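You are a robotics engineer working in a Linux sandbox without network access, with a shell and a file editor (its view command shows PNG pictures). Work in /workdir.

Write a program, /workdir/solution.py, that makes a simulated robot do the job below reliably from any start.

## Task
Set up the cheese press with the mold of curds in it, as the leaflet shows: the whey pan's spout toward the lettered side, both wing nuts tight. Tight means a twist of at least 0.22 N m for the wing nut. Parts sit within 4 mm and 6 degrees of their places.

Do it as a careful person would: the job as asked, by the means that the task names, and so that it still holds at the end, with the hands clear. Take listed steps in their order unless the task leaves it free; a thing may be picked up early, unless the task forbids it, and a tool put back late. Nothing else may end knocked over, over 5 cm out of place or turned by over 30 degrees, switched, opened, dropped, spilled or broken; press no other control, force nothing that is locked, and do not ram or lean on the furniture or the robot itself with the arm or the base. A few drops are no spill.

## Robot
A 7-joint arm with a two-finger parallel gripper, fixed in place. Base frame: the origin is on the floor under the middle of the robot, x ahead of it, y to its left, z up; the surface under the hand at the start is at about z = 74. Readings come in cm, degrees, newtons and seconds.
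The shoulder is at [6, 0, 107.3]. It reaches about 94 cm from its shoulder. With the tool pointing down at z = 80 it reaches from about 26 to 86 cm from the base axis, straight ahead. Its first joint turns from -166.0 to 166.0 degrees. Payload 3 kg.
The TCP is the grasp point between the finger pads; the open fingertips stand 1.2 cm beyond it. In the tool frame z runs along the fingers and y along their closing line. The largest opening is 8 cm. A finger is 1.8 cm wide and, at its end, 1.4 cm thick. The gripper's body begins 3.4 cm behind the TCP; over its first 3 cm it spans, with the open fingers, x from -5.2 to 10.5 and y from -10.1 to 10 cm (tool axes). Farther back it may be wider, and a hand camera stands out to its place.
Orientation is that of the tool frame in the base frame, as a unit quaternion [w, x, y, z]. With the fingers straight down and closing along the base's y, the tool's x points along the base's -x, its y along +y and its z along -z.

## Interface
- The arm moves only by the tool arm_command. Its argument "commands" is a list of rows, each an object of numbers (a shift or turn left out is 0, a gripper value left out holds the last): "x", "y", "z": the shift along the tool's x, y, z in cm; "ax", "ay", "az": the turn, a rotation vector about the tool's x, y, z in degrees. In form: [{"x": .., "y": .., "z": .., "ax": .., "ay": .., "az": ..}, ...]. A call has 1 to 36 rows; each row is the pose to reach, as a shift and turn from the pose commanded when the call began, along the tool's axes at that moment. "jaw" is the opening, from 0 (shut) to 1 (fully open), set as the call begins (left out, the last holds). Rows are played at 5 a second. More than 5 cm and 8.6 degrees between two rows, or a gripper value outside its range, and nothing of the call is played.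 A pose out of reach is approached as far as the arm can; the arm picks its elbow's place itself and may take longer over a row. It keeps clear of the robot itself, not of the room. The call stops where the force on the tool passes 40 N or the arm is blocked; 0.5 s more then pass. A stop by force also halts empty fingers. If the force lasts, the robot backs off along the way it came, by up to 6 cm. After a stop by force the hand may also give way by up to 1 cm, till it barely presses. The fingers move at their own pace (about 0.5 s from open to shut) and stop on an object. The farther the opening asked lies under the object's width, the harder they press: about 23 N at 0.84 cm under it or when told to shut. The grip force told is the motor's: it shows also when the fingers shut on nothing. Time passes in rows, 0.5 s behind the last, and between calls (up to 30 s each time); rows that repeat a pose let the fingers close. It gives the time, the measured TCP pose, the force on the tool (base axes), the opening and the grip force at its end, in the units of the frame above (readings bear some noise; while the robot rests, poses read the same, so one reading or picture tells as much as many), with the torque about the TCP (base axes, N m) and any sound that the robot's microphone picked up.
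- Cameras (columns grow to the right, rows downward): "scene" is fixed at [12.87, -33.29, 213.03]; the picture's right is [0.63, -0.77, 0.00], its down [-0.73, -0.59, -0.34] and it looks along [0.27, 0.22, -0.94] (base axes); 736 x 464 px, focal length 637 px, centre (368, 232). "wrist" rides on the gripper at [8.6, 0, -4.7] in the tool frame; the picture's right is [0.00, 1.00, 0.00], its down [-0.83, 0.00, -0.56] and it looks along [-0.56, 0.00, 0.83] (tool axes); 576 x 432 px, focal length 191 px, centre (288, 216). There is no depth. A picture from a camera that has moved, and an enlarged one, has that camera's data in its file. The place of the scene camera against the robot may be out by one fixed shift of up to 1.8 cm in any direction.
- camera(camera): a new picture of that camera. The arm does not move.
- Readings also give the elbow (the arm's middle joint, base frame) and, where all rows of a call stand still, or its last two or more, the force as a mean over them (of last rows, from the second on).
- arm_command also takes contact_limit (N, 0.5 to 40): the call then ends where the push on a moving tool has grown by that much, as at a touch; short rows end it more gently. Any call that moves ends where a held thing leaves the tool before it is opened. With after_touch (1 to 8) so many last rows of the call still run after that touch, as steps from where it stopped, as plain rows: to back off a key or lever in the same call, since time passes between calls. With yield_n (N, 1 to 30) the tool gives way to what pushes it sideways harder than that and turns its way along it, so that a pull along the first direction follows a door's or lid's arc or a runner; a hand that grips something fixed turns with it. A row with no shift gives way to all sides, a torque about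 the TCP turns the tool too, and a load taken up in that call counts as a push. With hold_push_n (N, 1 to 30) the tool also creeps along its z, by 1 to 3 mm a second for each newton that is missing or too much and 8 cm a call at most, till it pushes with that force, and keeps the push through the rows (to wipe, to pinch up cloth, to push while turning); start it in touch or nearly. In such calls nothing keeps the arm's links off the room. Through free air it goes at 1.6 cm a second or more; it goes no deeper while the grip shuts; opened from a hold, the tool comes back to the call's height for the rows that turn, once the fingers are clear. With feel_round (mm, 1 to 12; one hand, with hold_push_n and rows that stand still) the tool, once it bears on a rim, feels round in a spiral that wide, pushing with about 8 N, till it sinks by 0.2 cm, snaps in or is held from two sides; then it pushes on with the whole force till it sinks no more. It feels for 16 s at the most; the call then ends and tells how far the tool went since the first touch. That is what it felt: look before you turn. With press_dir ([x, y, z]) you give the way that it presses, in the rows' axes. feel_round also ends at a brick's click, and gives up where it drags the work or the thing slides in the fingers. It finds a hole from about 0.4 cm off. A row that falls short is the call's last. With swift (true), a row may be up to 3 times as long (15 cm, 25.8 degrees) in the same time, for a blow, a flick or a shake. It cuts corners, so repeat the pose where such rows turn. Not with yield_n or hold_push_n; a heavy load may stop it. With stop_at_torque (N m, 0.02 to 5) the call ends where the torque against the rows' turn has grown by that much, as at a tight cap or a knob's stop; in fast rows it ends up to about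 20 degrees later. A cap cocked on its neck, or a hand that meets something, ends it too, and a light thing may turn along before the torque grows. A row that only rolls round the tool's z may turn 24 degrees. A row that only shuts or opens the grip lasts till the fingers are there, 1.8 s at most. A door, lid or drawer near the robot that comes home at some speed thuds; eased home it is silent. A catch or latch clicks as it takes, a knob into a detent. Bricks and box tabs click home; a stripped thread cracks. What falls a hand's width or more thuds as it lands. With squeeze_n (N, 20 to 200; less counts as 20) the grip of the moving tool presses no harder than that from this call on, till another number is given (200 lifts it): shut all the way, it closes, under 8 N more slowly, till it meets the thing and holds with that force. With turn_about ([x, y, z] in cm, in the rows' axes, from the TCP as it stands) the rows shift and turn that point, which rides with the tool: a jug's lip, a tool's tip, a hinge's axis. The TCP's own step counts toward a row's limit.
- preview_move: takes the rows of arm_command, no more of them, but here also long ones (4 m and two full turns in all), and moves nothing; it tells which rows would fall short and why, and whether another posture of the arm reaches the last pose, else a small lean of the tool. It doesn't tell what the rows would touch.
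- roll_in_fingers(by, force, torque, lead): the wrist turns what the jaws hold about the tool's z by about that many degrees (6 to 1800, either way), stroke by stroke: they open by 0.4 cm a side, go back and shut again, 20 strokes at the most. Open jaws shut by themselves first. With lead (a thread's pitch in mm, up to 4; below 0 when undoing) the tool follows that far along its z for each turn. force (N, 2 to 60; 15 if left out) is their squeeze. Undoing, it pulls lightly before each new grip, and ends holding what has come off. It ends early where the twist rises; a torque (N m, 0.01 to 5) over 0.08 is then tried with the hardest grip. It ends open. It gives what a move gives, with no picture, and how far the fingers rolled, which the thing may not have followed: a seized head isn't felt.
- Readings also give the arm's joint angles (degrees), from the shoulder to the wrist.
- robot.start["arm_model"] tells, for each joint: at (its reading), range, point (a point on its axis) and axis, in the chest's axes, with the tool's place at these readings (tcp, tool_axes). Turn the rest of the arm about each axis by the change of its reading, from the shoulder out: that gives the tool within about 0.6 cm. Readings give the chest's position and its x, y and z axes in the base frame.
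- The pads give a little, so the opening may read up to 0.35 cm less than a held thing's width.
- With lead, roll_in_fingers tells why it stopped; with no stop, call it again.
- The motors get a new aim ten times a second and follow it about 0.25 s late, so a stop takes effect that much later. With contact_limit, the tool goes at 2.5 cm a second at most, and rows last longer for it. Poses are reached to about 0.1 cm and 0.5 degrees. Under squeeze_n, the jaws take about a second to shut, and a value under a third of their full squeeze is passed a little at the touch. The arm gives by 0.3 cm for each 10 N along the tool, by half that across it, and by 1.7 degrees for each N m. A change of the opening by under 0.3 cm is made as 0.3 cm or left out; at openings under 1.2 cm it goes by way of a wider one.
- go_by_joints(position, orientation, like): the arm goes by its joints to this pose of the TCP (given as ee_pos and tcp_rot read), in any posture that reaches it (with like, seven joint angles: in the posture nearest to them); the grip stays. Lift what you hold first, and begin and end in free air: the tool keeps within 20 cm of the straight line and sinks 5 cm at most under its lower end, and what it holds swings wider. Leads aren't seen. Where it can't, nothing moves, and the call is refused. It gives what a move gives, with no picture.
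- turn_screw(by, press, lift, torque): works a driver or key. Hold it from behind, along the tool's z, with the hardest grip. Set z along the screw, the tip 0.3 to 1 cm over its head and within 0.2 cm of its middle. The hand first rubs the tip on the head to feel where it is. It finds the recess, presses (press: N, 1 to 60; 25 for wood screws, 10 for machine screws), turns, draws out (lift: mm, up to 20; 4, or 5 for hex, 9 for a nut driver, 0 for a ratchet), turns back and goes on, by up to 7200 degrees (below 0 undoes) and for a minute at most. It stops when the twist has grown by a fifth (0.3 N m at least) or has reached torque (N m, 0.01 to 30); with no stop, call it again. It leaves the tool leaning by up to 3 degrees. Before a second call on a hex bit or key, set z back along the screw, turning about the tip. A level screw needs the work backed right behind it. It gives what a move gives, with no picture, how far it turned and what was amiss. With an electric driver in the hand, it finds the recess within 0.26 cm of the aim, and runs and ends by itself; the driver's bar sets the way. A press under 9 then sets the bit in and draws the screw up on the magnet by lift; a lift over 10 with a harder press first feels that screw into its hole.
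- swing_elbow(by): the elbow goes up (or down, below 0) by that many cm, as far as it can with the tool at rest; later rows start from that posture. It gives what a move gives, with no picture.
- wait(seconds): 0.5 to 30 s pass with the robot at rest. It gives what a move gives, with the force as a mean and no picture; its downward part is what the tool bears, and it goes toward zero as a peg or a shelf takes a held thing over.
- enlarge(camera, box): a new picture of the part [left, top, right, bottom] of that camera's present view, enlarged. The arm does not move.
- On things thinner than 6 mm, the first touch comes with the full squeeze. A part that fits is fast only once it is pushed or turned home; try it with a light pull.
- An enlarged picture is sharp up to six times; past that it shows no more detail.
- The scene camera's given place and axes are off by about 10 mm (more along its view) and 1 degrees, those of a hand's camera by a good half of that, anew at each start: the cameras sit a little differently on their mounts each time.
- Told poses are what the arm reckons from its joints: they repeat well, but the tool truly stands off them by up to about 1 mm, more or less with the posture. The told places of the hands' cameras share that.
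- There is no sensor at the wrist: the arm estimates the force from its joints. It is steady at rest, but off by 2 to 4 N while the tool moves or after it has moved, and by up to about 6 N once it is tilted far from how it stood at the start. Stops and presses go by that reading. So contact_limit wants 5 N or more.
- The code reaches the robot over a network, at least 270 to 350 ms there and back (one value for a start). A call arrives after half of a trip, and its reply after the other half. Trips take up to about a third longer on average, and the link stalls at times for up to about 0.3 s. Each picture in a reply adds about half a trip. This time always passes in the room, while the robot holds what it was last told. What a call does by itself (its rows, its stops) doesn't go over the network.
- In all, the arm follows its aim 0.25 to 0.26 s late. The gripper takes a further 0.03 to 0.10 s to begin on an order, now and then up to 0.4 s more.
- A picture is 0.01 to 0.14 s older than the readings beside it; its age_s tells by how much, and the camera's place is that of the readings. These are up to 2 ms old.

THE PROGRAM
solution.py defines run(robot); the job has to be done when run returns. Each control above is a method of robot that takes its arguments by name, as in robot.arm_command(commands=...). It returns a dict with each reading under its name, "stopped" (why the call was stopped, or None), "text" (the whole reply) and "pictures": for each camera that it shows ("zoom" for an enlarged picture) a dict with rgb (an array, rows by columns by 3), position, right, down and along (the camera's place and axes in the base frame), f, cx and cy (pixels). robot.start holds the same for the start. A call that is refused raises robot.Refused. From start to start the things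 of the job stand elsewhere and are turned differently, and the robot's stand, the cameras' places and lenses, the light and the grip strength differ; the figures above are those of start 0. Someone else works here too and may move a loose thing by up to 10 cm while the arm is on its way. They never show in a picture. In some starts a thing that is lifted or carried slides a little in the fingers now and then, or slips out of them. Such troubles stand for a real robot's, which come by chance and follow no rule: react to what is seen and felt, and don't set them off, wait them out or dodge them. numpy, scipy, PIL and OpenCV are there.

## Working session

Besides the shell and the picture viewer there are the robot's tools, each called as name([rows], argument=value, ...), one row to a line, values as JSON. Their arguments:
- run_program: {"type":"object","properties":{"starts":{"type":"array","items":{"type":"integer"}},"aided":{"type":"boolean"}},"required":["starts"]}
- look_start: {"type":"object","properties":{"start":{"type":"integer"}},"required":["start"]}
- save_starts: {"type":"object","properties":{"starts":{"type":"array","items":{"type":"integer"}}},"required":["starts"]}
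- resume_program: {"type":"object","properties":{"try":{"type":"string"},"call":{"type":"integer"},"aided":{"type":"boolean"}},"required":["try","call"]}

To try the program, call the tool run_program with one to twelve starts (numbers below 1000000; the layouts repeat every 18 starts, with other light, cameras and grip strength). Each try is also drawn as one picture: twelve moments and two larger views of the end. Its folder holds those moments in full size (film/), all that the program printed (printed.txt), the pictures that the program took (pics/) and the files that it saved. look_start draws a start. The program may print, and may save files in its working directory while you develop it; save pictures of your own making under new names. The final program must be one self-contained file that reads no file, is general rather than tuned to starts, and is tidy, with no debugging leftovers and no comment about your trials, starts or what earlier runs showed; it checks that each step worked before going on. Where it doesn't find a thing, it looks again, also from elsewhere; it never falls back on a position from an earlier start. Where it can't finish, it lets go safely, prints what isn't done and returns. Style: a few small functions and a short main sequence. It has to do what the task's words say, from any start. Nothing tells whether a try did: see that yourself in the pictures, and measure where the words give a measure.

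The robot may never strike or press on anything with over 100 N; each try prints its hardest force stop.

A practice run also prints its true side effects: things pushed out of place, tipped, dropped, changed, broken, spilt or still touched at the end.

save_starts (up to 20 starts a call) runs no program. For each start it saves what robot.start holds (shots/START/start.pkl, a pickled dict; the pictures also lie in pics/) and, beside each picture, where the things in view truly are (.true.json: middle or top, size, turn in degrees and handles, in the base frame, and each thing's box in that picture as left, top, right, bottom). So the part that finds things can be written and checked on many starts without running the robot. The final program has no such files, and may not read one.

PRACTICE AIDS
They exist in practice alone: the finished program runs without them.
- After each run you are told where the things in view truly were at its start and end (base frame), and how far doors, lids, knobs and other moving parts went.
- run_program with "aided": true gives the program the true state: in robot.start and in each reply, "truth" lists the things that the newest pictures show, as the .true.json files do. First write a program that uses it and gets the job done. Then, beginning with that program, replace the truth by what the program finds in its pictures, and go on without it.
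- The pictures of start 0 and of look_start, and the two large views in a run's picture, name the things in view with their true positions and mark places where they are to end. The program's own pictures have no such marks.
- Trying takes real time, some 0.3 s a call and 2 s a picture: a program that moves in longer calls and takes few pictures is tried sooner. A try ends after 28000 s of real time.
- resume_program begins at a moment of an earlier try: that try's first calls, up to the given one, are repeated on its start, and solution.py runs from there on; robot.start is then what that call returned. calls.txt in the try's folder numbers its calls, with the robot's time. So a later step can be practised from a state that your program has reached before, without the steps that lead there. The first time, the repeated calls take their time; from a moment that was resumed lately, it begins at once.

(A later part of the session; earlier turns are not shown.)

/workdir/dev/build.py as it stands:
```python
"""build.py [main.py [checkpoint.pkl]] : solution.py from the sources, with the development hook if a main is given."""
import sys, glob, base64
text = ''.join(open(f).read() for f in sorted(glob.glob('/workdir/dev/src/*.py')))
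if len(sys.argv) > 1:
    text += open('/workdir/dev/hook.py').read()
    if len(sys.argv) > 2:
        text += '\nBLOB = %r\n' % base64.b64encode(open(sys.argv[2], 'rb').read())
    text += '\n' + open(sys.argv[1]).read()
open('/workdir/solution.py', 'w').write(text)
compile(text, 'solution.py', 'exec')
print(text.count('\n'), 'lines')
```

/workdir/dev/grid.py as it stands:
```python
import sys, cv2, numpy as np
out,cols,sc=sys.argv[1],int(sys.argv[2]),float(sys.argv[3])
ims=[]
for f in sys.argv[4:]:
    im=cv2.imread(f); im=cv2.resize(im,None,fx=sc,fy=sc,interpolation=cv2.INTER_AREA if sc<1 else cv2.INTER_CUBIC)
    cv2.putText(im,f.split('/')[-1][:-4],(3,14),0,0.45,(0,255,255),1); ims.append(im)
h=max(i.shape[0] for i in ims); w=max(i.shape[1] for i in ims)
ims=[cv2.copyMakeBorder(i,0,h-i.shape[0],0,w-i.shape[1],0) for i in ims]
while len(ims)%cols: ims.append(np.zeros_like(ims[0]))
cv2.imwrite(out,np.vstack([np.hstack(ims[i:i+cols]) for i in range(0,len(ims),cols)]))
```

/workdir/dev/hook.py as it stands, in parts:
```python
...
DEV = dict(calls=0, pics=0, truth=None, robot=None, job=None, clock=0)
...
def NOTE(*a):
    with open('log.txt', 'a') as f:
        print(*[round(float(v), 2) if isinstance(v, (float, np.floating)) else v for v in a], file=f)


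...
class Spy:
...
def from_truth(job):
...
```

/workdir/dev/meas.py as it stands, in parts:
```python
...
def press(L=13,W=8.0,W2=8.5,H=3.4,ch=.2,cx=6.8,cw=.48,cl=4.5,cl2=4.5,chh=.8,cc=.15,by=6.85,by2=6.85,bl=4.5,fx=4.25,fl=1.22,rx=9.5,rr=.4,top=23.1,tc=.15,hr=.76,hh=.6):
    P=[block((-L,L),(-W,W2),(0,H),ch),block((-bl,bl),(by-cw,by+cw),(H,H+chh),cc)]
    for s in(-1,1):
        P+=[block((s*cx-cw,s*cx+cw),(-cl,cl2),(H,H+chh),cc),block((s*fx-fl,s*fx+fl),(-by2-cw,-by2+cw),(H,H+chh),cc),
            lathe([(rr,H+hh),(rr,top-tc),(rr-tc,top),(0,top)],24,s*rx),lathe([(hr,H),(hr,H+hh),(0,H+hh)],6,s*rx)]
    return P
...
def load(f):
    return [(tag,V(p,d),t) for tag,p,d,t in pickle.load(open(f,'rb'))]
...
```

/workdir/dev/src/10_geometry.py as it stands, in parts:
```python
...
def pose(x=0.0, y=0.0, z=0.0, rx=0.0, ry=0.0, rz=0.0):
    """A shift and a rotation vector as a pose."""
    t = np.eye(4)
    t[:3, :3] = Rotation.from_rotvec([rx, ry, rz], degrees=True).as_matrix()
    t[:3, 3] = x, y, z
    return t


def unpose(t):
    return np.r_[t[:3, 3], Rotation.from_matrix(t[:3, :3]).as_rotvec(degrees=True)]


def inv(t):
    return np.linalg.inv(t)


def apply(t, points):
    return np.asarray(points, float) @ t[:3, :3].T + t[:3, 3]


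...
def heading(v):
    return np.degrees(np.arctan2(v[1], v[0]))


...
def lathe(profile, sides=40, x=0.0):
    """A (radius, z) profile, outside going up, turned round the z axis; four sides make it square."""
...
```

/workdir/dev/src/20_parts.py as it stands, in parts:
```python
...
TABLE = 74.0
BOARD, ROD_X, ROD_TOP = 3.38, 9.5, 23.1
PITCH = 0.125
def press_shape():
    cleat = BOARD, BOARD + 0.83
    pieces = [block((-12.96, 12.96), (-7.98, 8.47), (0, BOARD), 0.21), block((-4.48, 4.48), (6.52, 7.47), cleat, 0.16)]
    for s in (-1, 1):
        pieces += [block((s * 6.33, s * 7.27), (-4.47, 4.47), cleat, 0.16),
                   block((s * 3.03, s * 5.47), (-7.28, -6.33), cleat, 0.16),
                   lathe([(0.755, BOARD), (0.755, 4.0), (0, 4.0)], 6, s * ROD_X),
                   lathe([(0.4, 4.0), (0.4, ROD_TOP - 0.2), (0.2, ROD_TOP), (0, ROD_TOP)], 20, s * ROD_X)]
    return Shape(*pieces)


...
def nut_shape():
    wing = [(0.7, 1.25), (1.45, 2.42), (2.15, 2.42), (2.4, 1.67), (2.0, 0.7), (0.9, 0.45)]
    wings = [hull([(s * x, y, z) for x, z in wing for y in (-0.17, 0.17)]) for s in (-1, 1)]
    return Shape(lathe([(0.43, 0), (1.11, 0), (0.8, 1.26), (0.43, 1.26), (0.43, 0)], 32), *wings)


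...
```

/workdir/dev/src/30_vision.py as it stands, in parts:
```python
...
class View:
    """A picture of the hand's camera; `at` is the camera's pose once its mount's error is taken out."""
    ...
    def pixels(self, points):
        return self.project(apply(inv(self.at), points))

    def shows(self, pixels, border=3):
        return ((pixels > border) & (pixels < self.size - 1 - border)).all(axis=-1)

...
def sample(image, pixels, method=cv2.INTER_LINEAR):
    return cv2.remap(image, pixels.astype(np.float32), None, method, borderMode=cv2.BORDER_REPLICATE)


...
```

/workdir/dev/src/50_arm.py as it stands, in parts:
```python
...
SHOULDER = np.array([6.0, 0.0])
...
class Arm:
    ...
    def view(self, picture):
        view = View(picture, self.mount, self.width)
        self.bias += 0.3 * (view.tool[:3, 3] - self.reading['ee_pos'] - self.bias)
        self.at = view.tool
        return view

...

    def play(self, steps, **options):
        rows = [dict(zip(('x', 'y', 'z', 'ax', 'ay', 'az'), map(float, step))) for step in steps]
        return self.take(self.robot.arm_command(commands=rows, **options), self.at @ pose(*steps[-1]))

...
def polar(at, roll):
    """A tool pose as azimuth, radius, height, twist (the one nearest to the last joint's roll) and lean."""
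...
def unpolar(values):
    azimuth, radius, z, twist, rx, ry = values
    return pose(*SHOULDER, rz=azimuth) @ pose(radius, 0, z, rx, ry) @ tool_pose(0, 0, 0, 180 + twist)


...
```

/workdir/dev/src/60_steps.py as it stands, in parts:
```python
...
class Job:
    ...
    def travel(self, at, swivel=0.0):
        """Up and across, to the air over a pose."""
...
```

View /workdir/dev/a.png

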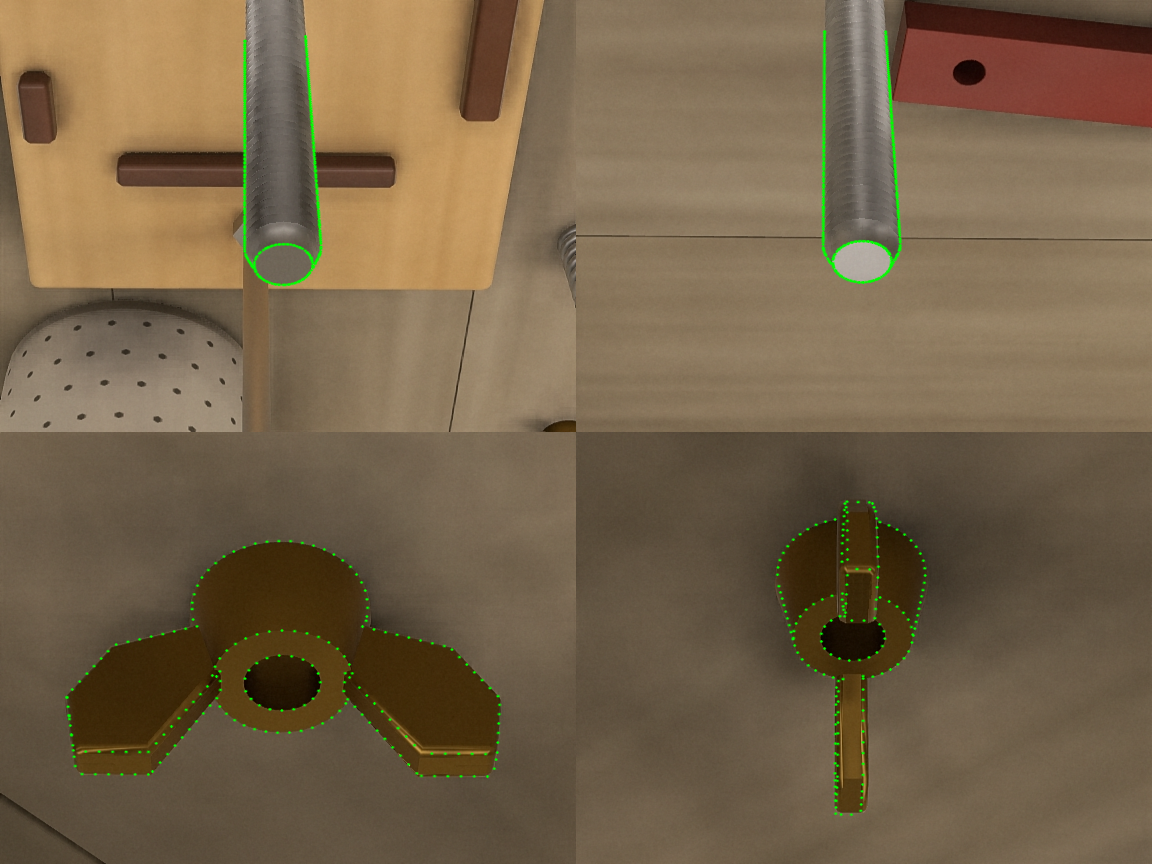

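```bash
cd /workdir && python3 - <<'EOF'
import re
p='dev/src/20_parts.py'; s=open(p).read()
s=s.replace("BOARD, ROD_X, ROD_TOP = 3.38, 9.5, 23.1","BOARD, ROD_X, ROD_TOP = 3.38, 9.5, 23.13")
s=s.replace("lathe([(0.4, 4.0), (0.4, ROD_TOP - 0.2), (0.2, ROD_TOP), (0, ROD_TOP)], 20, s * ROD_X)","lathe([(0.405, 4.0), (0.405, ROD_TOP - 0.23), (0.303, ROD_TOP), (0, ROD_TOP)], 24, s * ROD_X)")
s=s.replace("wing = [(0.7, 1.25), (1.45, 2.42), (2.15, 2.42), (2.4, 1.67), (2.0, 0.7), (0.9, 0.45)]","wing = [(0.7, 1.25), (1.41, 2.42), (2.18, 2.42), (2.37, 1.62), (1.94, 0.82), (0.9, 0.45)]")
s=s.replace("lathe([(0.43, 0), (1.11, 0), (0.8, 1.26), (0.43, 1.26), (0.43, 0)], 32)","lathe([(0.43, 0), (1.07, 0), (0.8, 1.25), (0.43, 1.25), (0.43, 0)], 32)")
open(p,'w').write(s)
EOF
tail -3 runs/017_start0/calls.txt | cut -c1-400; echo; head -12 runs/013_start0/log.txt | cut -c1-250; grep -n "left the tool" -B4 -A2 runs/013_start0/log.txt | cut -c1-250; python3 - <<'EOF'
import json,glob
for n in range(18):
    t=json.load(open(glob.glob(f'/workdir/shots/{n}/pics/*scene.true.json')[0])); c=json.load(open(glob.glob(f'/workdir/shots/{n}/pics/*scene.json')[0]))
    if n==0: print(str(t)[:700])
    th=t['things'] if isinstance(t,dict) else t
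    print(n,[round(v) for v in c['position']],round(c['f']),len(th),[x['name'] for x in th if min(x['box'][:2])<2 or x['box'][2]>733 or x['box'][3]>461])
EOF
```

```text
327 537.5 s arm_command
328 542.0 s arm_command
329 542.4 s enlarge

   #1 1s arm 2 [-0.01  0.01 -3.53  0.   -0.    0.  ]  -> [ 44.82 -18.67 103.66] F [-1.1 -0.6 -0.8] M [ 0.09 -0.21  0.02] w 8.0 0.1 -11  
   #2 6s arm 22 [ -2.31  22.73  -4.2  -14.55  16.27  83.53]  -> [ 47.11   4.15 107.92] F [-0.6 -0.7 -1.5] M [ 0.05  0.   -0.05] w 8.0 0.1 [ 17 -24 -18 142  14  63  79]  
   #3 8s go_ 0   -> [ 47.07   4.06 108.01] F [-0.6 -0.4 -1.1] M [0.11 0.08 0.02] w 8.0 0.0 [ -2 -22   0 141  22  66  73]  
   #5 10s arm 5 [ -0.97   0.01   2.84   0.03 -19.76   0.  ]  -> [ 47.07   4.05 104.97] F [ 0.  -0.8 -0.6] M [ 0.06 -0.13  0.07] w 8.0 0.1 87  
   #6 12s go_ 0   -> [ 47.07   4.02 104.97] F [-0.1 -1.2 -0.6] M [ 0.06 -0.17  0.07] w 8.0 0.1 [  5 -22   0 145   0  57  90]  
   #8 17s arm 20 [  0.05   0.03  -0.97   0.19  -0.02 -90.17]  -> [ 47.06   4.12 105.96] F [-0.4 -1.7 -1.9] M [ 0.15  0.05 -0.01] w 8.0 0.0 [ 20 -23 -14 144  -6  59   5]  
   #9 18s go_ 0   -> [ 47.07   4.08 105.99] F [-0.1 -0.7 -0.7] M [0.02 0.02 0.05] w 8.0 0.1 [  6 -23   0 144   0  59   0]  
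   #11 21s arm 7 [-0.02  0.05 -1.94  0.16 25.03  0.02]  -> [ 47.09   4.11 107.93] F [ 0.2 -1.4 -0.3] M [ 0.08 -0.08 -0.03] w 8.0 0.2 0  
   #13 25s arm 15 [  2.96  -0.02  -6.34   9.51 -23.63 -44.29]  -> [ 47.13   4.16 114.91] F [-1.4 -1.2 -1.5] M [ 0.05 -0.11 -0.01] w 8.0 0.1 [ 11 -26  -4 134  -2  73 -43]  
   #15 29s arm 11 [  0.03  -0.04  10.02   0.16   0.04 -44.85]  -> [ 47.03   4.06 104.89] F [-0.9 -1.2 -0.5] M [ 0.07 -0.08  0.07] w 8.0 0.1 [ 18 -22 -12 145  -5  57 -86]  
   #16 30s go_ 0   -> [ 47.1    4.07 104.95] F [-0.8 -0.2 -0.4] M [-0.01 -0.05  0.09] w 8.0 0.1 [  7 -22  -1 145   0  57 -90]  
   #18 33s arm 6 [-0.03  0.03 -2.97  0.05 20.14 -0.08]  -> [ 47.04   4.13 107.91] F [-1.  -1.4 -1.5] M [-0.1  -0.12  0.04] w 8.0 0.0 -75  
25-   #30 60s arm 5 [ 0.  -0.   2.5  0.  -0.   0. ] {'contact_limit': 8} -> [44.95 29.94 76.19] F [-1.6 -1.1 -1.2] M [ 0.1  -0.17  0.07] w 2.0 0.1 9  
26-   #31 62s arm 2 [0. 0. 0. 0. 0. 0.] {'jaw': 0.0} -> [44.95 29.94 76.2 ] F [-1.  -0.4 -1.2] M [ 0.1  -0.19  0.05] w 0.28 22.7 9  
27-   #32 63s arm 3 [ 0. -0. -3.  0. -0. -0.]  -> [44.9  29.92 79.14] F [-0.5 -0.7 -2.7] M [-0.03 -0.12 -0.01] w 0.28 23.5 9  
28- fit p33 whey pan q 0.68 at [38.89 33.02 76.87] tilt 0.69 moved [ 0.06 -0.03  0.04  0.52 -0.18  0.04] err [-0.02 -0.07  0.07] 0.3 true tilt 1
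29:   #34 66s arm 10 [ -0.    -0.07 -26.22   0.    -0.    -0.  ]  -> [44.99 29.97 87.85] F [-1.  -1.8 -1. ] M [ 0.2  -0.1  -0.06] w 0.0 18.7 [ 29  10   8 139  -2  32   6] stopped in row 4: the held thing left the tool; the commande 
30-Traceback (most recent call last):
31-  File "solution.py", line 927, in run
--
44-    self.expect(goal)
45-    ~~~~~~~~~~~^^^^^^
46-  File "solution.py", line 491, in expect
47-    raise Trouble(f'the arm did not arrive ({self.reading["stopped"] or "out of reach"})')
48:<run_path>.Trouble: the arm did not arrive (stopped in row 4: the held thing left the tool; the commanded pose is now the measured one)
49-
{'time_s': 0.0, 'things': [{'name': 'cheese press', 'centre': [47.3, 4.0, 85.5], 'size': [26.0, 16.5, 23.1], 'yaw': -90.0, 'tilt': 0, 'foot_top_z': [74.0, 97.1], 'box': [278, 179, 366, 306]}, {'name': 'whey pan', 'centre': [39.8, 31.8, 75.0], 'size': [12.2, 15.5, 2.0], 'yaw': 33.0, 'tilt': 0, 'foot_top_z': [74.0, 76.0], 'box': [197, 169, 269, 223]}, {'name': 'cheese mold', 'centre': [41.9, -18.3, 78.1], 'size': [10.5, 10.5, 8.2], 'yaw': -29.0, 'tilt': 0, 'foot_top_z': [74.0, 82.2], 'box': [381, 298, 431, 347]}, {'name': 'follower disc', 'centre': [40.5, -40.3, 75.6], 'size': [9.6, 9.6, 3.3], 'yaw': 78.0, 'tilt': 0, 'foot_top_z': [74.0, 77.3], 'box': [458, 370, 505, 417]}, {'name': 'pusher blTraceback (most recent call last):
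  File "<stdin>", line 6, in <module>
KeyError: 'box'
```

```bash
cd /workdir && python3 - <<'EOF'
import json,glob
for n in range(18):
    t=json.load(open(glob.glob(f'/workdir/shots/{n}/pics/*scene.true.json')[0])); c=json.load(open(glob.glob(f'/workdir/shots/{n}/pics/*scene.json')[0]))
    th=t['things']
    print(n,[round(v) for v in c['position']],round(c['f']),len(th),'edge',[x['name'] for x in th if 'box' in x and (min(x['box'][:2])<2 or x['box'][2]>733 or x['box'][3]>461)],'nobox',[x['name'] for x in th if 'box' not in x])
EOF
python3 dev/grid.py dev/a.png 4 0.55 $(for n in 1 2 5 7 10 12 14 16 3 4 6 9; do ls shots/$n/pics/*scene.png; done)
```

```text
0 [13, -33, 213] 637 12 edge [] nobox ['press spring']
1 [24, 17, 186] 509 11 edge [] nobox []
2 [38, 9, 189] 452 11 edge [] nobox []
3 [-60, 48, 112] 634 11 edge [] nobox ['wing nut']
4 [39, 2, 179] 569 11 edge [] nobox []
5 [37, 15, 181] 432 11 edge [] nobox []
6 [24, -31, 185] 399 12 edge [] nobox []
7 [23, 18, 184] 602 11 edge [] nobox []
8 [-126, 88, 210] 637 11 edge [] nobox ['press spring', 'wing nut']
9 [29, -37, 182] 430 11 edge [] nobox []
10 [36, -1, 187] 580 11 edge [] nobox []
11 [28, 7, 213] 637 11 edge [] nobox []
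12 [18, 18, 182] 567 11 edge [] nobox []
13 [23, 23, 185] 424 11 edge [] nobox []
14 [9, 76, 139] 488 12 edge [] nobox ['press spring']
15 [36, 6, 184] 481 11 edge [] nobox ['pusher block']
16 [39, -4, 179] 478 11 edge [] nobox []
17 [13, -18, 213] 637 11 edge [] nobox ['wing nut']
```

View /workdir/dev/a.png

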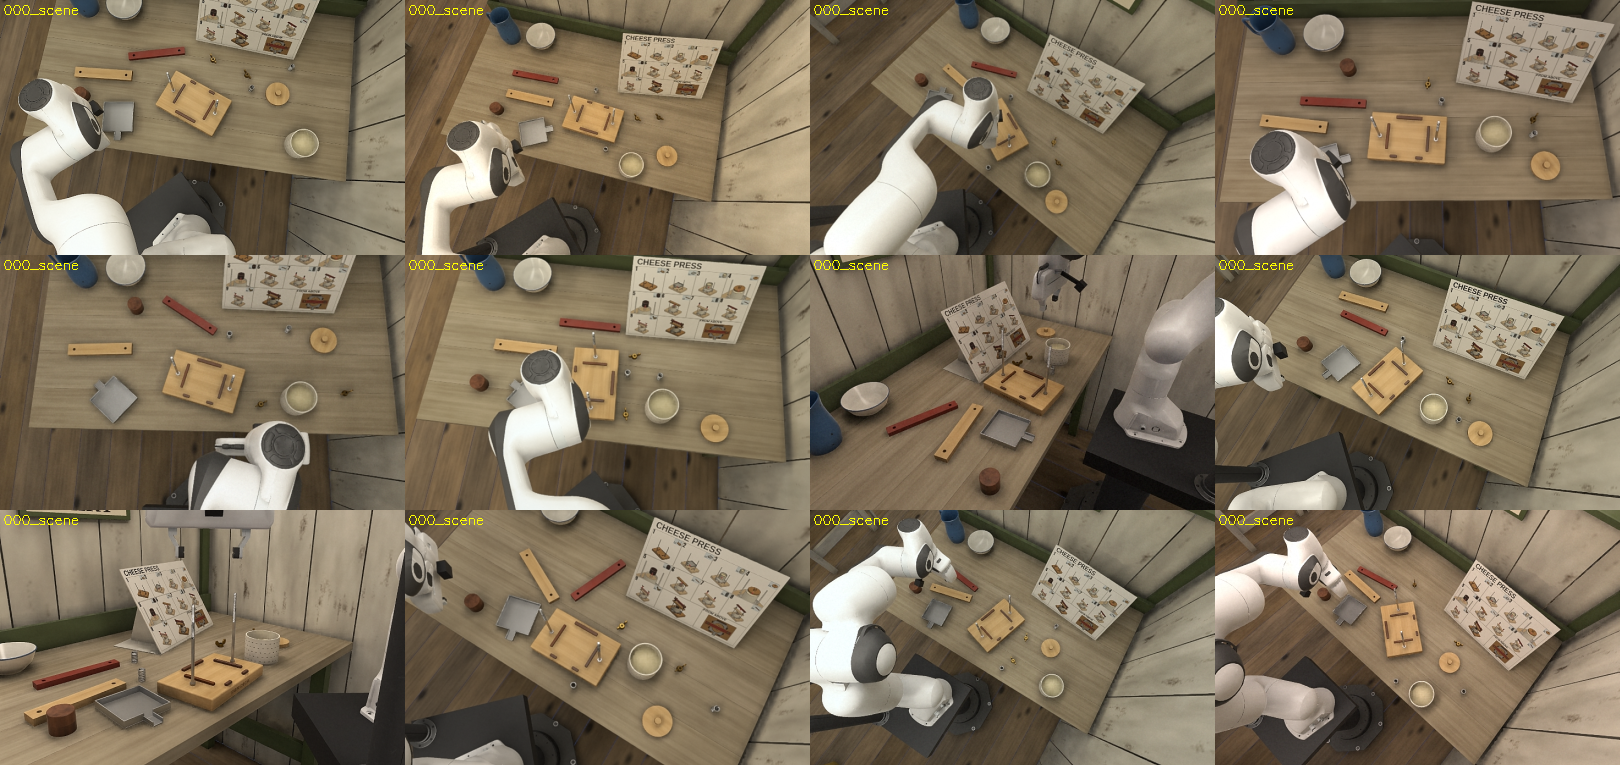

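```bash
cd /workdir && python3 - <<'EOF'
exec(open('/workdir/dev/off.py').read())
for n in range(18):
    s=pickle.load(open(f'shots/{n}/start.pkl','rb')); p=s['pictures']['wrist']
    w,x,y,z=s['tcp_rot']; T=pose(*s['ee_pos']); T[:3,:3]=Rotation.from_quat([x,y,z,w]).as_matrix()
    v=View(p,np.eye(4),8)
    print(n,p['rgb'].shape,round(p['f']),p['cx'],p['cy'],unpose(inv(T)@v.tool),np.array(s['ee_pos']),polar(T,s['joint angles'][6]).round(),np.round(s['joint angles']).astype(int)[[2,6]])
EOF
python3 - <<'EOF'
p='/workdir/dev/src/50_arm.py'; s=open(p).read()
s=s.replace('''    def play(self, steps''','''    def panorama(self):
        """A picture with three times the detail, put together from enlarged parts."""
        whole = self.robot.camera(camera='wrist')['pictures']['wrist']
        rgb = cv2.resize(whole['rgb'], None, fx=3, fy=3, interpolation=cv2.INTER_CUBIC)
        height, width = whole['rgb'].shape[:2]
        for left, top in itertools.product((0, width, 2 * width), (0, height)):
            part = self.robot.enlarge(camera='wrist', box=[left / 3, top / 3, (left + width) / 3, (top + height) / 3])
            rgb[top:top + height, left:left + width] = cv2.resize(part['pictures']['zoom']['rgb'], (width, height))
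        return self.view({**whole, 'rgb': rgb, **{key: 3 * whole[key] for key in ('f', 'cx', 'cy')}})

    def play(self, steps''')
open(p,'w').write(s)
EOF
cat > dev/main6.py <<'EOF'
def run(robot):
    DEV['t0'] = time.time()
    robot = Spy(robot)
    job = Job(robot); arm = job.arm
    data, truth = [], {}
    try:
        from_truth(job)
        a0, r0 = heading(job.press.at[:2, 3] - SHOULDER), np.linalg.norm(job.press.at[:2, 3] - SHOULDER)
        for az, r, z, twist in (30, 38, 122, 0), (a0 + 32, 38, 122, 0), (a0 - 32, 38, 122, 0), (a0, r0, 122, 0), (a0, r0, 122, 150):
            job.travel(unpolar([az, r, z, twist, 0, 0]))
            v = arm.panorama()
            for t in DEV['truth']: truth[t['name'], tuple(t['centre'])] = t
            data.append(dict(rgb=v.rgb, f=v.f, cx=v.centre[0] + 0.5, cy=v.centre[1] + 0.5, position=v.told[:3, 3], right=v.told[:3, 0], down=v.told[:3, 1], along=v.told[:3, 2]))
        for t in robot.start['truth']: truth[t['name'], tuple(t['centre'])] = t
    except Exception:
        NOTE(traceback.format_exc())
        print(traceback.format_exc()[-300:])
    pickle.dump((data, list(truth.values())), open('survey.pkl', 'wb'))
EOF
python3 dev/build.py dev/main6.py; df -h /workdir | tail -1
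```

```text
0 (432, 576, 3) 191 288.0 216.0 [ 0.05 -0.1  -0.06 -0.09 -0.13  0.01] [ 44.8  -18.62 100.17] [-26.  43. 100.  26.   0.   0.] [-43 -12]
1 (432, 576, 3) 191 288.0 216.0 [ 0.08 -0.16 -0.05 -0.02  0.07 -0.06] [  5.89  47.18 105.29] [ 90.  47. 105. -90.   0.   0.] [26 85]
2 (432, 576, 3) 191 288.0 216.0 [ 0.06  0.11 -0.06 -0.02 -0.05  0.01] [ 17.18  35.25 109.62] [ 72.  37. 110. -72.  -0.   0.] [ 0 72]
3 (432, 576, 3) 191 288.0 216.0 [ 0.09 -0.01 -0.07  0.03 -0.13  0.05] [ -3.48  44.84 109.72] [ 102.   46.  110. -102.    0.    0.] [46 87]
4 (432, 576, 3) 191 288.0 216.0 [-0.07  0.08 -0.07 -0.01 -0.01  0.07] [  5.79  50.23 102.47] [ 90.  50. 102. -90.   0.   0.] [18 89]
5 (432, 576, 3) 191 288.0 216.0 [ 0.04  0.17 -0.08 -0.08  0.02  0.07] [ 32.06  41.49 102.25] [ 58.  49. 102. -58.  -0.   0.] [ 0 58]
6 (432, 576, 3) 191 288.0 216.0 [ 0.13 -0.06 -0.06  0.11  0.1   0.02] [ 50.69  21.51 100.48] [ 26.  50. 100. -26.   0.   0.] [ 0 26]
7 (432, 576, 3) 191 288.0 216.0 [ 0.12 -0.05 -0.07  0.06 -0.13  0.05] [ 14.67  41.37 109.84] [ 78.  42. 110. -78.   0.   0.] [ 1 78]
8 (432, 576, 3) 191 288.0 216.0 [-0.06  0.08 -0.07 -0.   -0.04 -0.11] [ 23.25  38.55 103.36] [ 66.  42. 103. -66.   0.   0.] [ 1 66]
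9 (432, 576, 3) 191 288.0 216.0 [-0.11 -0.13 -0.07 -0.07 -0.07  0.06] [45.03 22.24 99.8 ] [ 30.  45. 100. -30.   0.   0.] [ 0 30]
10 (432, 576, 3) 191 288.0 216.0 [ 0.08  0.07 -0.1   0.04 -0.05 -0.09] [ 36.01 -12.15 108.42] [-22.  32. 108.  22.   0.   0.] [-11 -15]
11 (432, 576, 3) 191 288.0 216.0 [-0.07 -0.1  -0.04 -0.   -0.02  0.08] [ 37.74  24.7  106.51] [ 38.  40. 107. -38.   0.   0.] [ 0 38]
12 (432, 576, 3) 191 288.0 216.0 [-0.14 -0.11  0.11  0.   -0.05  0.15] [ 20.38  38.5  104.94] [ 70.  41. 105. -69.   0.   0.] [ 1 69]
13 (432, 576, 3) 191 288.0 216.0 [ 0.16 -0.01 -0.07 -0.06 -0.06 -0.01] [ 39.14 -25.47 101.5 ] [-38.  42. 102.  37.   0.   0.] [-53 -16]
14 (432, 576, 3) 191 288.0 216.0 [-0.08 -0.04 -0.05 -0.04  0.    0.03] [ 41.7   -1.43 107.26] [ -2.  36. 107.   2.   0.   0.] [-1 -2]
15 (432, 576, 3) 191 288.0 216.0 [ 0.08  0.08 -0.07 -0.07 -0.08  0.  ] [ 38.65  40.51 106.07] [ 51.  52. 106. -51.  -0.   0.] [ 1 51]
16 (432, 576, 3) 191 288.0 216.0 [-0.11 -0.1  -0.07  0.02  0.07 -0.03] [ 11.63  39.51 106.56] [ 82.  40. 107. -82.   0.   0.] [ 5 80]
17 (432, 576, 3) 191 288.0 216.0 [-0.07  0.13 -0.06  0.   -0.02 -0.01] [ 38.29 -29.46 102.8 ] [-42.  44. 103.  42.   0.   0.] [-52 -24]
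957 lines
/dev/vda        252G  1.7G   80G   3% /
```

run_program(starts=[18,19,20,21,22,23,24,25,26], aided=true)

```text
start 18: the program ran to its end; ended at 40 s after 44 calls; force stops 0; side effects: none; picture: runs/019_start18/film.png
truly, at the start (base frame, cm): cheese press middle [47.3, 4.0, 85.5], turned -90.0 degrees; whey pan middle [39.8, 31.8, 75.0], turned 33.0 degrees; cheese mold middle [41.9, -18.3, 78.1], turned -29.0 degrees; follower disc middle [40.5, -40.3, 75.6], turned 78.0 degrees; pusher block middle [45.0, 49.0, 76.2], turned 13.0 degrees; pressure bar middle [54.7, 34.6, 74.9], turned -88.0 degrees; press spring middle [34.7, -7.1, 75.7], turned 166.0 degrees; press spring middle [59.7, -9.7, 75.7], turned -70.0 degrees; top bar middle [62.1, 27.2, 74.8], turned -97.0 degrees; wing nut middle [61.0, -21.9, 75.2], turned 139.0 degrees; wing nut middle [58.8, -32.3, 75.2], turned -102.0 degrees
truly, at the end (base frame, cm): cheese press middle [47.3, 4.0, 85.5], turned -90.0 degrees; whey pan middle [39.8, 31.8, 75.0], turned 33.0 degrees; cheese mold middle [41.9, -18.3, 78.1], turned -29.0 degrees; follower disc middle [40.5, -40.3, 75.6], turned 78.0 degrees; pusher block middle [45.0, 49.0, 76.2], turned 13.0 degrees; pressure bar middle [54.7, 34.6, 74.9], turned -88.0 degrees; press spring middle [34.7, -7.1, 75.7], turned 166.0 degrees; press spring middle [59.7, -9.7, 75.7], turned -70.0 degrees; top bar middle [62.1, 27.2, 74.8], turned -97.0 degrees; wing nut middle [58.8, -32.3, 75.2], turned -102.0 degrees

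start 19: the program ran to its end; ended at 49 s after 44 calls; force stops 0; side effects: none; picture: runs/019_start19/film.png
truly, at the start (base frame, cm): cheese press middle [36.8, 40.2, 85.5], turned 113.0 degrees; whey pan middle [8.3, 52.9, 75.0], turned -37.0 degrees; cheese mold middle [59.9, 2.0, 78.1], turned -78.0 degrees; follower disc middle [66.6, 23.0, 75.6], turned -134.0 degrees; pusher block middle [2.7, 70.4, 76.2], turned -10.0 degrees; pressure bar middle [14.6, 72.9, 74.9], turned 139.0 degrees; press spring middle [59.3, 31.2, 75.7], turned 116.0 degrees; press spring middle [78.1, 28.2, 75.7], turned 149.0 degrees; top bar middle [37.4, 67.0, 74.8], turned 149.0 degrees; wing nut middle [54.6, 50.7, 75.2], turned 83.0 degrees; wing nut middle [61.9, 37.0, 75.2], turned 87.0 degrees
truly, at the end (base frame, cm): cheese press middle [36.8, 40.2, 85.5], turned 113.0 degrees; whey pan middle [8.3, 52.9, 75.0], turned -37.0 degrees; cheese mold middle [59.9, 2.0, 78.1], turned -78.0 degrees; follower disc middle [66.6, 23.0, 75.6], turned -134.0 degrees; pusher block middle [2.7, 70.4, 76.2], turned -10.0 degrees; pressure bar middle [14.6, 72.9, 74.9], turned 139.0 degrees; press spring middle [59.3, 31.2, 75.7], turned 116.0 degrees; press spring middle [78.1, 28.2, 75.7], turned 149.0 degrees; top bar middle [37.4, 67.0, 74.8], turned 149.0 degrees; wing nut middle [54.6, 50.7, 75.2], turned 83.0 degrees; wing nut middle [61.9, 37.0, 75.2], turned 87.0 degrees

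start 20: the program ran to its end; ended at 52 s after 45 calls; force stops 0; side effects: none; picture: runs/019_start20/film.png
truly, at the start (base frame, cm): cheese press middle [50.6, 43.1, 85.5], turned 131.0 degrees; whey pan middle [24.5, 51.9, 75.0], turned 72.0 degrees; cheese mold middle [53.6, 15.1, 78.1], turned -151.0 degrees; follower disc middle [70.9, 10.3, 75.6], turned 74.0 degrees; pusher block middle [13.2, 71.6, 76.2], turned -19.0 degrees; pressure bar middle [29.3, 69.0, 74.9], turned -44.0 degrees; press spring middle [59.2, 55.3, 75.7], turned 62.0 degrees; press spring middle [48.0, 27.4, 75.7], turned -171.0 degrees; top bar middle [36.8, 78.2, 74.8], turned 138.0 degrees; wing nut middle [78.6, 27.9, 75.2], turned -71.0 degrees; wing nut middle [69.3, 33.0, 75.2], turned -81.0 degrees
truly, at the end (base frame, cm): cheese press middle [50.6, 43.1, 85.5], turned 131.0 degrees; whey pan middle [24.5, 51.9, 75.0], turned 72.0 degrees; cheese mold middle [53.6, 15.1, 78.1], turned -151.0 degrees; follower disc middle [70.9, 10.3, 75.6], turned 74.0 degrees; pusher block middle [13.2, 71.6, 76.2], turned -19.0 degrees; pressure bar middle [29.3, 69.0, 74.9], turned -44.0 degrees; press spring middle [59.2, 55.3, 75.7], turned 62.0 degrees; press spring middle [48.0, 27.4, 75.7], turned -171.0 degrees; top bar middle [36.8, 78.2, 74.8], turned 138.0 degrees; wing nut middle [78.6, 27.9, 75.2], turned -71.0 degrees; wing nut middle [69.3, 33.0, 75.2], turned -81.0 degrees

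start 21: the program ran to its end; ended at 50 s after 45 calls; force stops 0; side effects: none; picture: runs/019_start21/film.png
truly, at the start (base frame, cm): cheese press middle [22.3, 41.4, 85.5], turned -37.0 degrees; whey pan middle [7.9, 59.4, 75.0], turned -48.0 degrees; cheese mold middle [40.3, 24.9, 78.1], turned 115.0 degrees; follower disc middle [56.0, 16.5, 75.6], turned -11.0 degrees; pusher block middle [1.0, 73.4, 76.2], turned -33.0 degrees; pressure bar middle [12.1, 73.1, 74.9], turned -42.0 degrees; press spring middle [24.5, 60.4, 75.7], turned 139.0 degrees; press spring middle [38.0, 64.2, 75.7], turned 95.0 degrees; top bar middle [27.8, 77.8, 74.8], turned -48.0 degrees; wing nut middle [66.8, 21.4, 75.2], turned 25.0 degrees; wing nut middle [53.4, 36.6, 75.2], turned 126.0 degrees
truly, at the end (base frame, cm): cheese press middle [22.3, 41.4, 85.5], turned -37.0 degrees; whey pan middle [7.9, 59.4, 75.0], turned -48.0 degrees; cheese mold middle [40.3, 24.9, 78.1], turned 115.0 degrees; follower disc middle [56.0, 16.5, 75.6], turned -11.0 degrees; pusher block middle [1.0, 73.4, 76.2], turned -33.0 degrees; pressure bar middle [12.1, 73.1, 74.9], turned -42.0 degrees; press spring middle [24.5, 60.4, 75.7], turned 139.0 degrees; press spring middle [38.0, 64.2, 75.7], turned 95.0 degrees; top bar middle [27.8, 77.8, 74.8], turned -48.0 degrees; wing nut middle [66.8, 21.4, 75.2], turned 25.0 degrees; wing nut middle [53.4, 36.6, 75.2], turned 126.0 degrees

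start 22: the program ran to its end; ended at 54 s after 46 calls; force stops 0; side effects: none; picture: runs/019_start22/film.png
truly, at the start (base frame, cm): cheese press middle [36.8, 33.0, 85.5], turned -44.0 degrees; whey pan middle [18.7, 47.8, 75.0], turned -31.0 degrees; cheese mold middle [57.5, 22.0, 78.1], turned -26.0 degrees; follower disc middle [56.8, 3.0, 75.6], turned -53.0 degrees; pusher block middle [5.2, 57.0, 76.2], turned -135.0 degrees; pressure bar middle [29.2, 63.1, 74.9], turned -72.0 degrees; press spring middle [33.3, 20.2, 75.7], turned 168.0 degrees; press spring middle [76.0, 2.1, 75.7], turned -33.0 degrees; top bar middle [50.2, 56.3, 74.8], turned -155.0 degrees; wing nut middle [54.0, 36.9, 75.2], turned -154.0 degrees; wing nut middle [69.2, 17.6, 75.2], turned -162.0 degrees
truly, at the end (base frame, cm): cheese press middle [36.8, 33.0, 85.5], turned -44.0 degrees; whey pan middle [18.7, 47.8, 75.0], turned -31.0 degrees; cheese mold middle [57.5, 22.0, 78.1], turned -26.0 degrees; follower disc middle [56.8, 3.0, 75.6], turned -53.0 degrees; pusher block middle [5.2, 57.0, 76.2], turned -135.0 degrees; pressure bar middle [29.2, 63.1, 74.9], turned -72.0 degrees; press spring middle [33.3, 20.2, 75.7], turned 168.0 degrees; press spring middle [76.0, 2.1, 75.7], turned -33.0 degrees; top bar middle [50.2, 56.3, 74.8], turned -155.0 degrees; wing nut middle [54.0, 36.9, 75.2], turned -154.0 degrees; wing nut middle [69.2, 17.6, 75.2], turned -162.0 degrees

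start 23: the program ran to its end; ended at 48 s after 45 calls; force stops 0; side effects: none; picture: runs/019_start23/film.png
truly, at the start (base frame, cm): cheese press middle [35.6, 46.6, 85.5], turned -68.0 degrees; whey pan middle [7.5, 64.4, 75.0], turned 160.0 degrees; cheese mold middle [49.3, 23.2, 78.1], turned -50.0 degrees; follower disc middle [56.4, 11.3, 75.6], turned -22.0 degrees; pusher block middle [-0.1, 76.0, 76.2], turned 41.0 degrees; pressure bar middle [19.3, 73.9, 74.9], turned -50.0 degrees; press spring middle [28.6, 29.2, 75.7], turned 98.0 degrees; press spring middle [42.7, 61.8, 75.7], turned 136.0 degrees; top bar middle [36.0, 78.4, 74.8], turned -22.0 degrees; wing nut middle [60.3, 27.8, 75.2], turned -53.0 degrees; wing nut middle [59.9, 37.5, 75.2], turned 63.0 degrees
truly, at the end (base frame, cm): cheese press middle [35.6, 46.6, 85.5], turned -68.0 degrees; whey pan middle [7.5, 64.4, 75.0], turned 160.0 degrees; cheese mold middle [49.3, 23.2, 78.1], turned -50.0 degrees; follower disc middle [56.4, 11.3, 75.6], turned -22.0 degrees; pusher block middle [-0.1, 76.0, 76.2], turned 41.0 degrees; pressure bar middle [19.3, 73.9, 74.9], turned -50.0 degrees; press spring middle [28.6, 29.2, 75.7], turned 98.0 degrees; press spring middle [42.7, 61.8, 75.7], turned 136.0 degrees; top bar middle [36.0, 78.4, 74.8], turned -22.0 degrees; wing nut middle [60.3, 27.8, 75.2], turned -53.0 degrees; wing nut middle [59.9, 37.5, 75.2], turned 63.0 degrees

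start 24: the program ran to its end; ended at 45 s after 44 calls; force stops 0; side effects: none; picture: runs/019_start24/film.png
truly, at the start (base frame, cm): cheese press middle [50.2, -6.4, 85.5], turned -17.0 degrees; whey pan middle [38.5, 24.6, 75.0], turned -83.0 degrees; cheese mold middle [37.1, -45.4, 78.1], turned -97.0 degrees; follower disc middle [54.2, -36.6, 75.6], turned 52.0 degrees; pusher block middle [45.7, 43.2, 76.2], turned 133.0 degrees; pressure bar middle [53.4, 25.2, 74.9], turned -77.0 degrees; press spring middle [32.5, -20.9, 75.7], turned 66.0 degrees; press spring middle [65.6, -33.6, 75.7], turned 168.0 degrees; top bar middle [64.0, 25.9, 74.8], turned 81.0 degrees; wing nut middle [38.7, -23.6, 75.2], turned 65.0 degrees; wing nut middle [52.4, -23.1, 75.2], turned -160.0 degrees
truly, at the end (base frame, cm): cheese press middle [50.2, -6.4, 85.5], turned -17.0 degrees; whey pan middle [38.5, 24.6, 75.0], turned -83.0 degrees; cheese mold middle [37.1, -45.4, 78.1], turned -97.0 degrees; follower disc middle [54.2, -36.6, 75.6], turned 52.0 degrees; pusher block middle [45.7, 43.2, 76.2], turned 133.0 degrees; pressure bar middle [53.4, 25.2, 74.9], turned -77.0 degrees; press spring middle [32.5, -20.9, 75.7], turned 66.0 degrees; top bar middle [64.0, 25.9, 74.8], turned 81.0 degrees; wing nut middle [38.7, -23.6, 75.2], turned 65.0 degrees; wing nut middle [52.4, -23.1, 75.2], turned -160.0 degrees

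start 25: the program ran to its end; ended at 45 s after 44 calls; force stops 0; side effects: none; picture: runs/019_start25/film.png
truly, at the start (base frame, cm): cheese press middle [40.0, 41.8, 85.5], turned -50.0 degrees; whey pan middle [14.8, 55.0, 75.0], turned 60.0 degrees; cheese mold middle [60.5, 21.8, 78.1], turned -128.0 degrees; follower disc middle [65.6, 2.4, 75.6], turned -101.0 degrees; pusher block middle [43.5, 76.2, 76.2], turned 148.0 degrees; pressure bar middle [15.7, 74.1, 74.9], turned -52.0 degrees; press spring middle [57.9, 42.9, 75.7], turned -58.0 degrees; press spring middle [71.1, 12.2, 75.7], turned 57.0 degrees; top bar middle [30.8, 70.5, 74.8], turned -49.0 degrees; wing nut middle [59.6, 51.2, 75.2], turned 35.0 degrees; wing nut middle [75.9, 15.4, 75.2], turned -170.0 degrees
truly, at the end (base frame, cm): cheese press middle [40.0, 41.8, 85.5], turned -50.0 degrees; whey pan middle [14.8, 55.0, 75.0], turned 60.0 degrees; cheese mold middle [60.5, 21.8, 78.1], turned -128.0 degrees; follower disc middle [65.6, 2.4, 75.6], turned -101.0 degrees; pusher block middle [43.5, 76.2, 76.2], turned 148.0 degrees; pressure bar middle [15.7, 74.1, 74.9], turned -52.0 degrees; press spring middle [57.9, 42.9, 75.7], turned -58.0 degrees; press spring middle [71.1, 12.2, 75.7], turned 57.0 degrees; top bar middle [30.8, 70.5, 74.8], turned -49.0 degrees; wing nut middle [59.6, 51.2, 75.2], turned 35.0 degrees; wing nut middle [75.9, 15.4, 75.2], turned -170.0 degrees

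start 26: the program ran to its end; ended at 46 s after 45 calls; force stops 0; side effects: none; picture: runs/019_start26/film.png
truly, at the start (base frame, cm): cheese press middle [42.5, 28.3, 85.5], turned 138.0 degrees; whey pan middle [16.0, 43.9, 75.0], turned -85.0 degrees; cheese mold middle [63.0, 11.2, 78.1], turned 154.0 degrees; follower disc middle [71.0, -7.0, 75.6], turned -139.0 degrees; pusher block middle [52.0, 62.3, 76.2], turned 58.0 degrees; pressure bar middle [27.4, 55.7, 74.9], turned 137.0 degrees; press spring middle [76.2, 15.0, 75.7], turned 178.0 degrees; press spring middle [59.3, 31.1, 75.7], turned -139.0 degrees; top bar middle [39.6, 57.1, 74.8], turned -46.0 degrees; wing nut middle [59.2, 21.6, 75.2], turned -125.0 degrees; wing nut middle [55.4, -1.8, 75.2], turned -68.0 degrees
truly, at the end (base frame, cm): cheese press middle [42.5, 28.3, 85.5], turned 138.0 degrees; whey pan middle [16.0, 43.9, 75.0], turned -85.0 degrees; cheese mold middle [63.0, 11.2, 78.1], turned 154.0 degrees; follower disc middle [71.0, -7.0, 75.6], turned -139.0 degrees; pusher block middle [52.0, 62.3, 76.2], turned 58.0 degrees; pressure bar middle [27.4, 55.7, 74.9], turned 137.0 degrees; press spring middle [76.2, 15.0, 75.7], turned 178.0 degrees; press spring middle [59.3, 31.1, 75.7], turned -139.0 degrees; top bar middle [39.6, 57.1, 74.8], turned -46.0 degrees; wing nut middle [59.2, 21.6, 75.2], turned -125.0 degrees; wing nut middle [55.4, -1.8, 75.2], turned -68.0 degrees
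```

```bash
cd /workdir && cat >> dev/off.py <<'EOF'
def survey(path):
    data, truth = pickle.load(open(path, 'rb'))
    uniq = []
    for t in truth:
        if not any(u['name'] == t['name'] and np.linalg.norm(np.subtract(u['centre'], t['centre'])) < 1 for u in uniq): uniq.append(t)
    return [View(p, np.eye(4), 8.0) for p in data], uniq
EOF
python3 - <<'EOF'
exec(open('/workdir/dev/off.py').read())
V,T=survey('runs/019_start19/survey.pkl')
cv2.imwrite('dev/a.png',V[0].rgb[:1100,:,::-1])
print({t['name'] for f in glob.glob('runs/019*/survey.pkl') for t in survey(f)[1]})
EOF
```

```text
{'follower disc', 'top bar', 'pressure bar', 'pusher block', 'cheese press', 'press spring', 'wing nut', 'whey pan', 'cheese mold'}
```

View /workdir/dev/a.png

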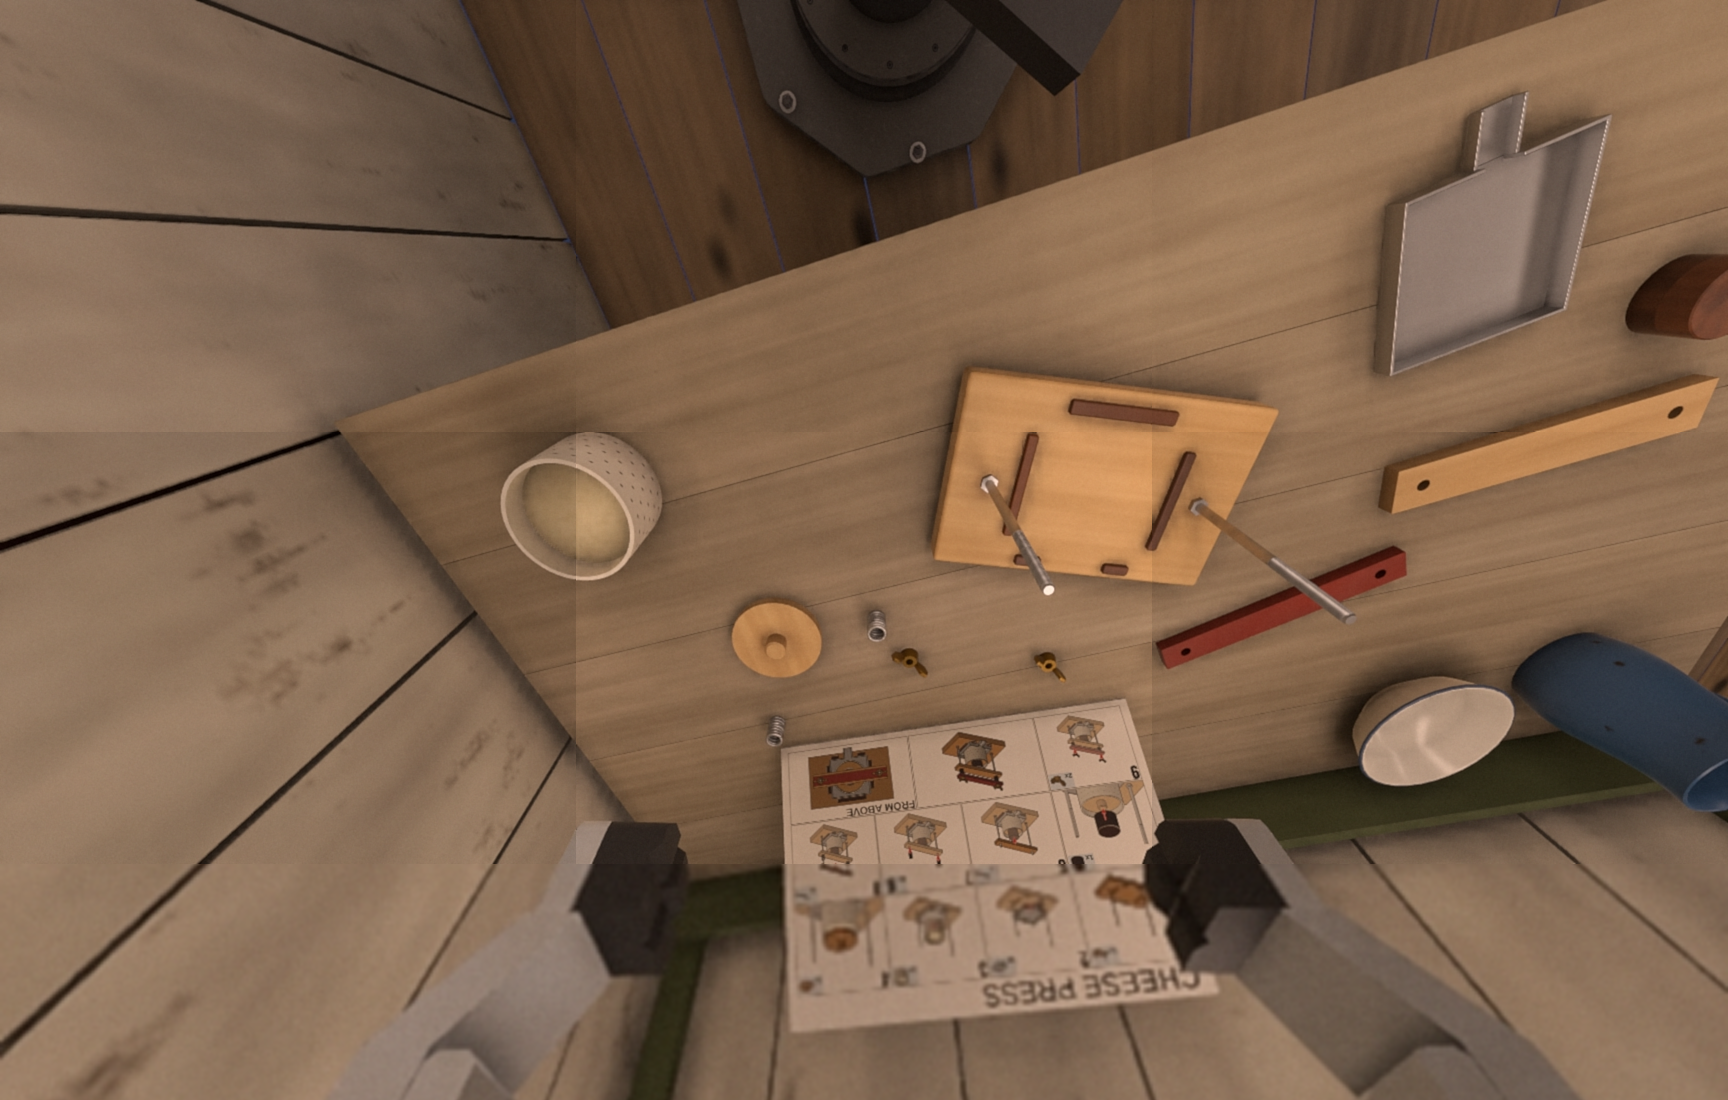

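```bash
cd /workdir && cat > dev/t2.py <<'EOF'
exec(open('/workdir/dev/off.py').read())
ims=[]
for n in (19,21,24,26):
    V,T=survey(f'runs/019_start{n}/survey.pkl')
    xs,ys=np.meshgrid(np.arange(-30,125,.25),np.arange(-75,125,.25))
    P=np.dstack([xs,ys,np.full_like(xs,TABLE)])
    st=[]
    for v in V[:4]:
        px=v.pixels(P); ok=v.shows(px)&(apply(inv(v.at),P)[...,2]>5)&(px[...,1]<800)
        st.append(np.where(ok[...,None],sample(v.rgb,px),np.nan))
    m=np.nan_to_num(np.nanmedian(st,axis=0)).astype(np.uint8)[...,::-1].copy()
    cv2.circle(m,(int(36*4),int(75*4)),8,(0,255,0),2)
    ims.append(m)
cv2.imwrite('dev/a.png',np.hstack(ims[:3]))
EOF
python3 dev/t2.py 2>/dev/null
```

```text
(no output)
```

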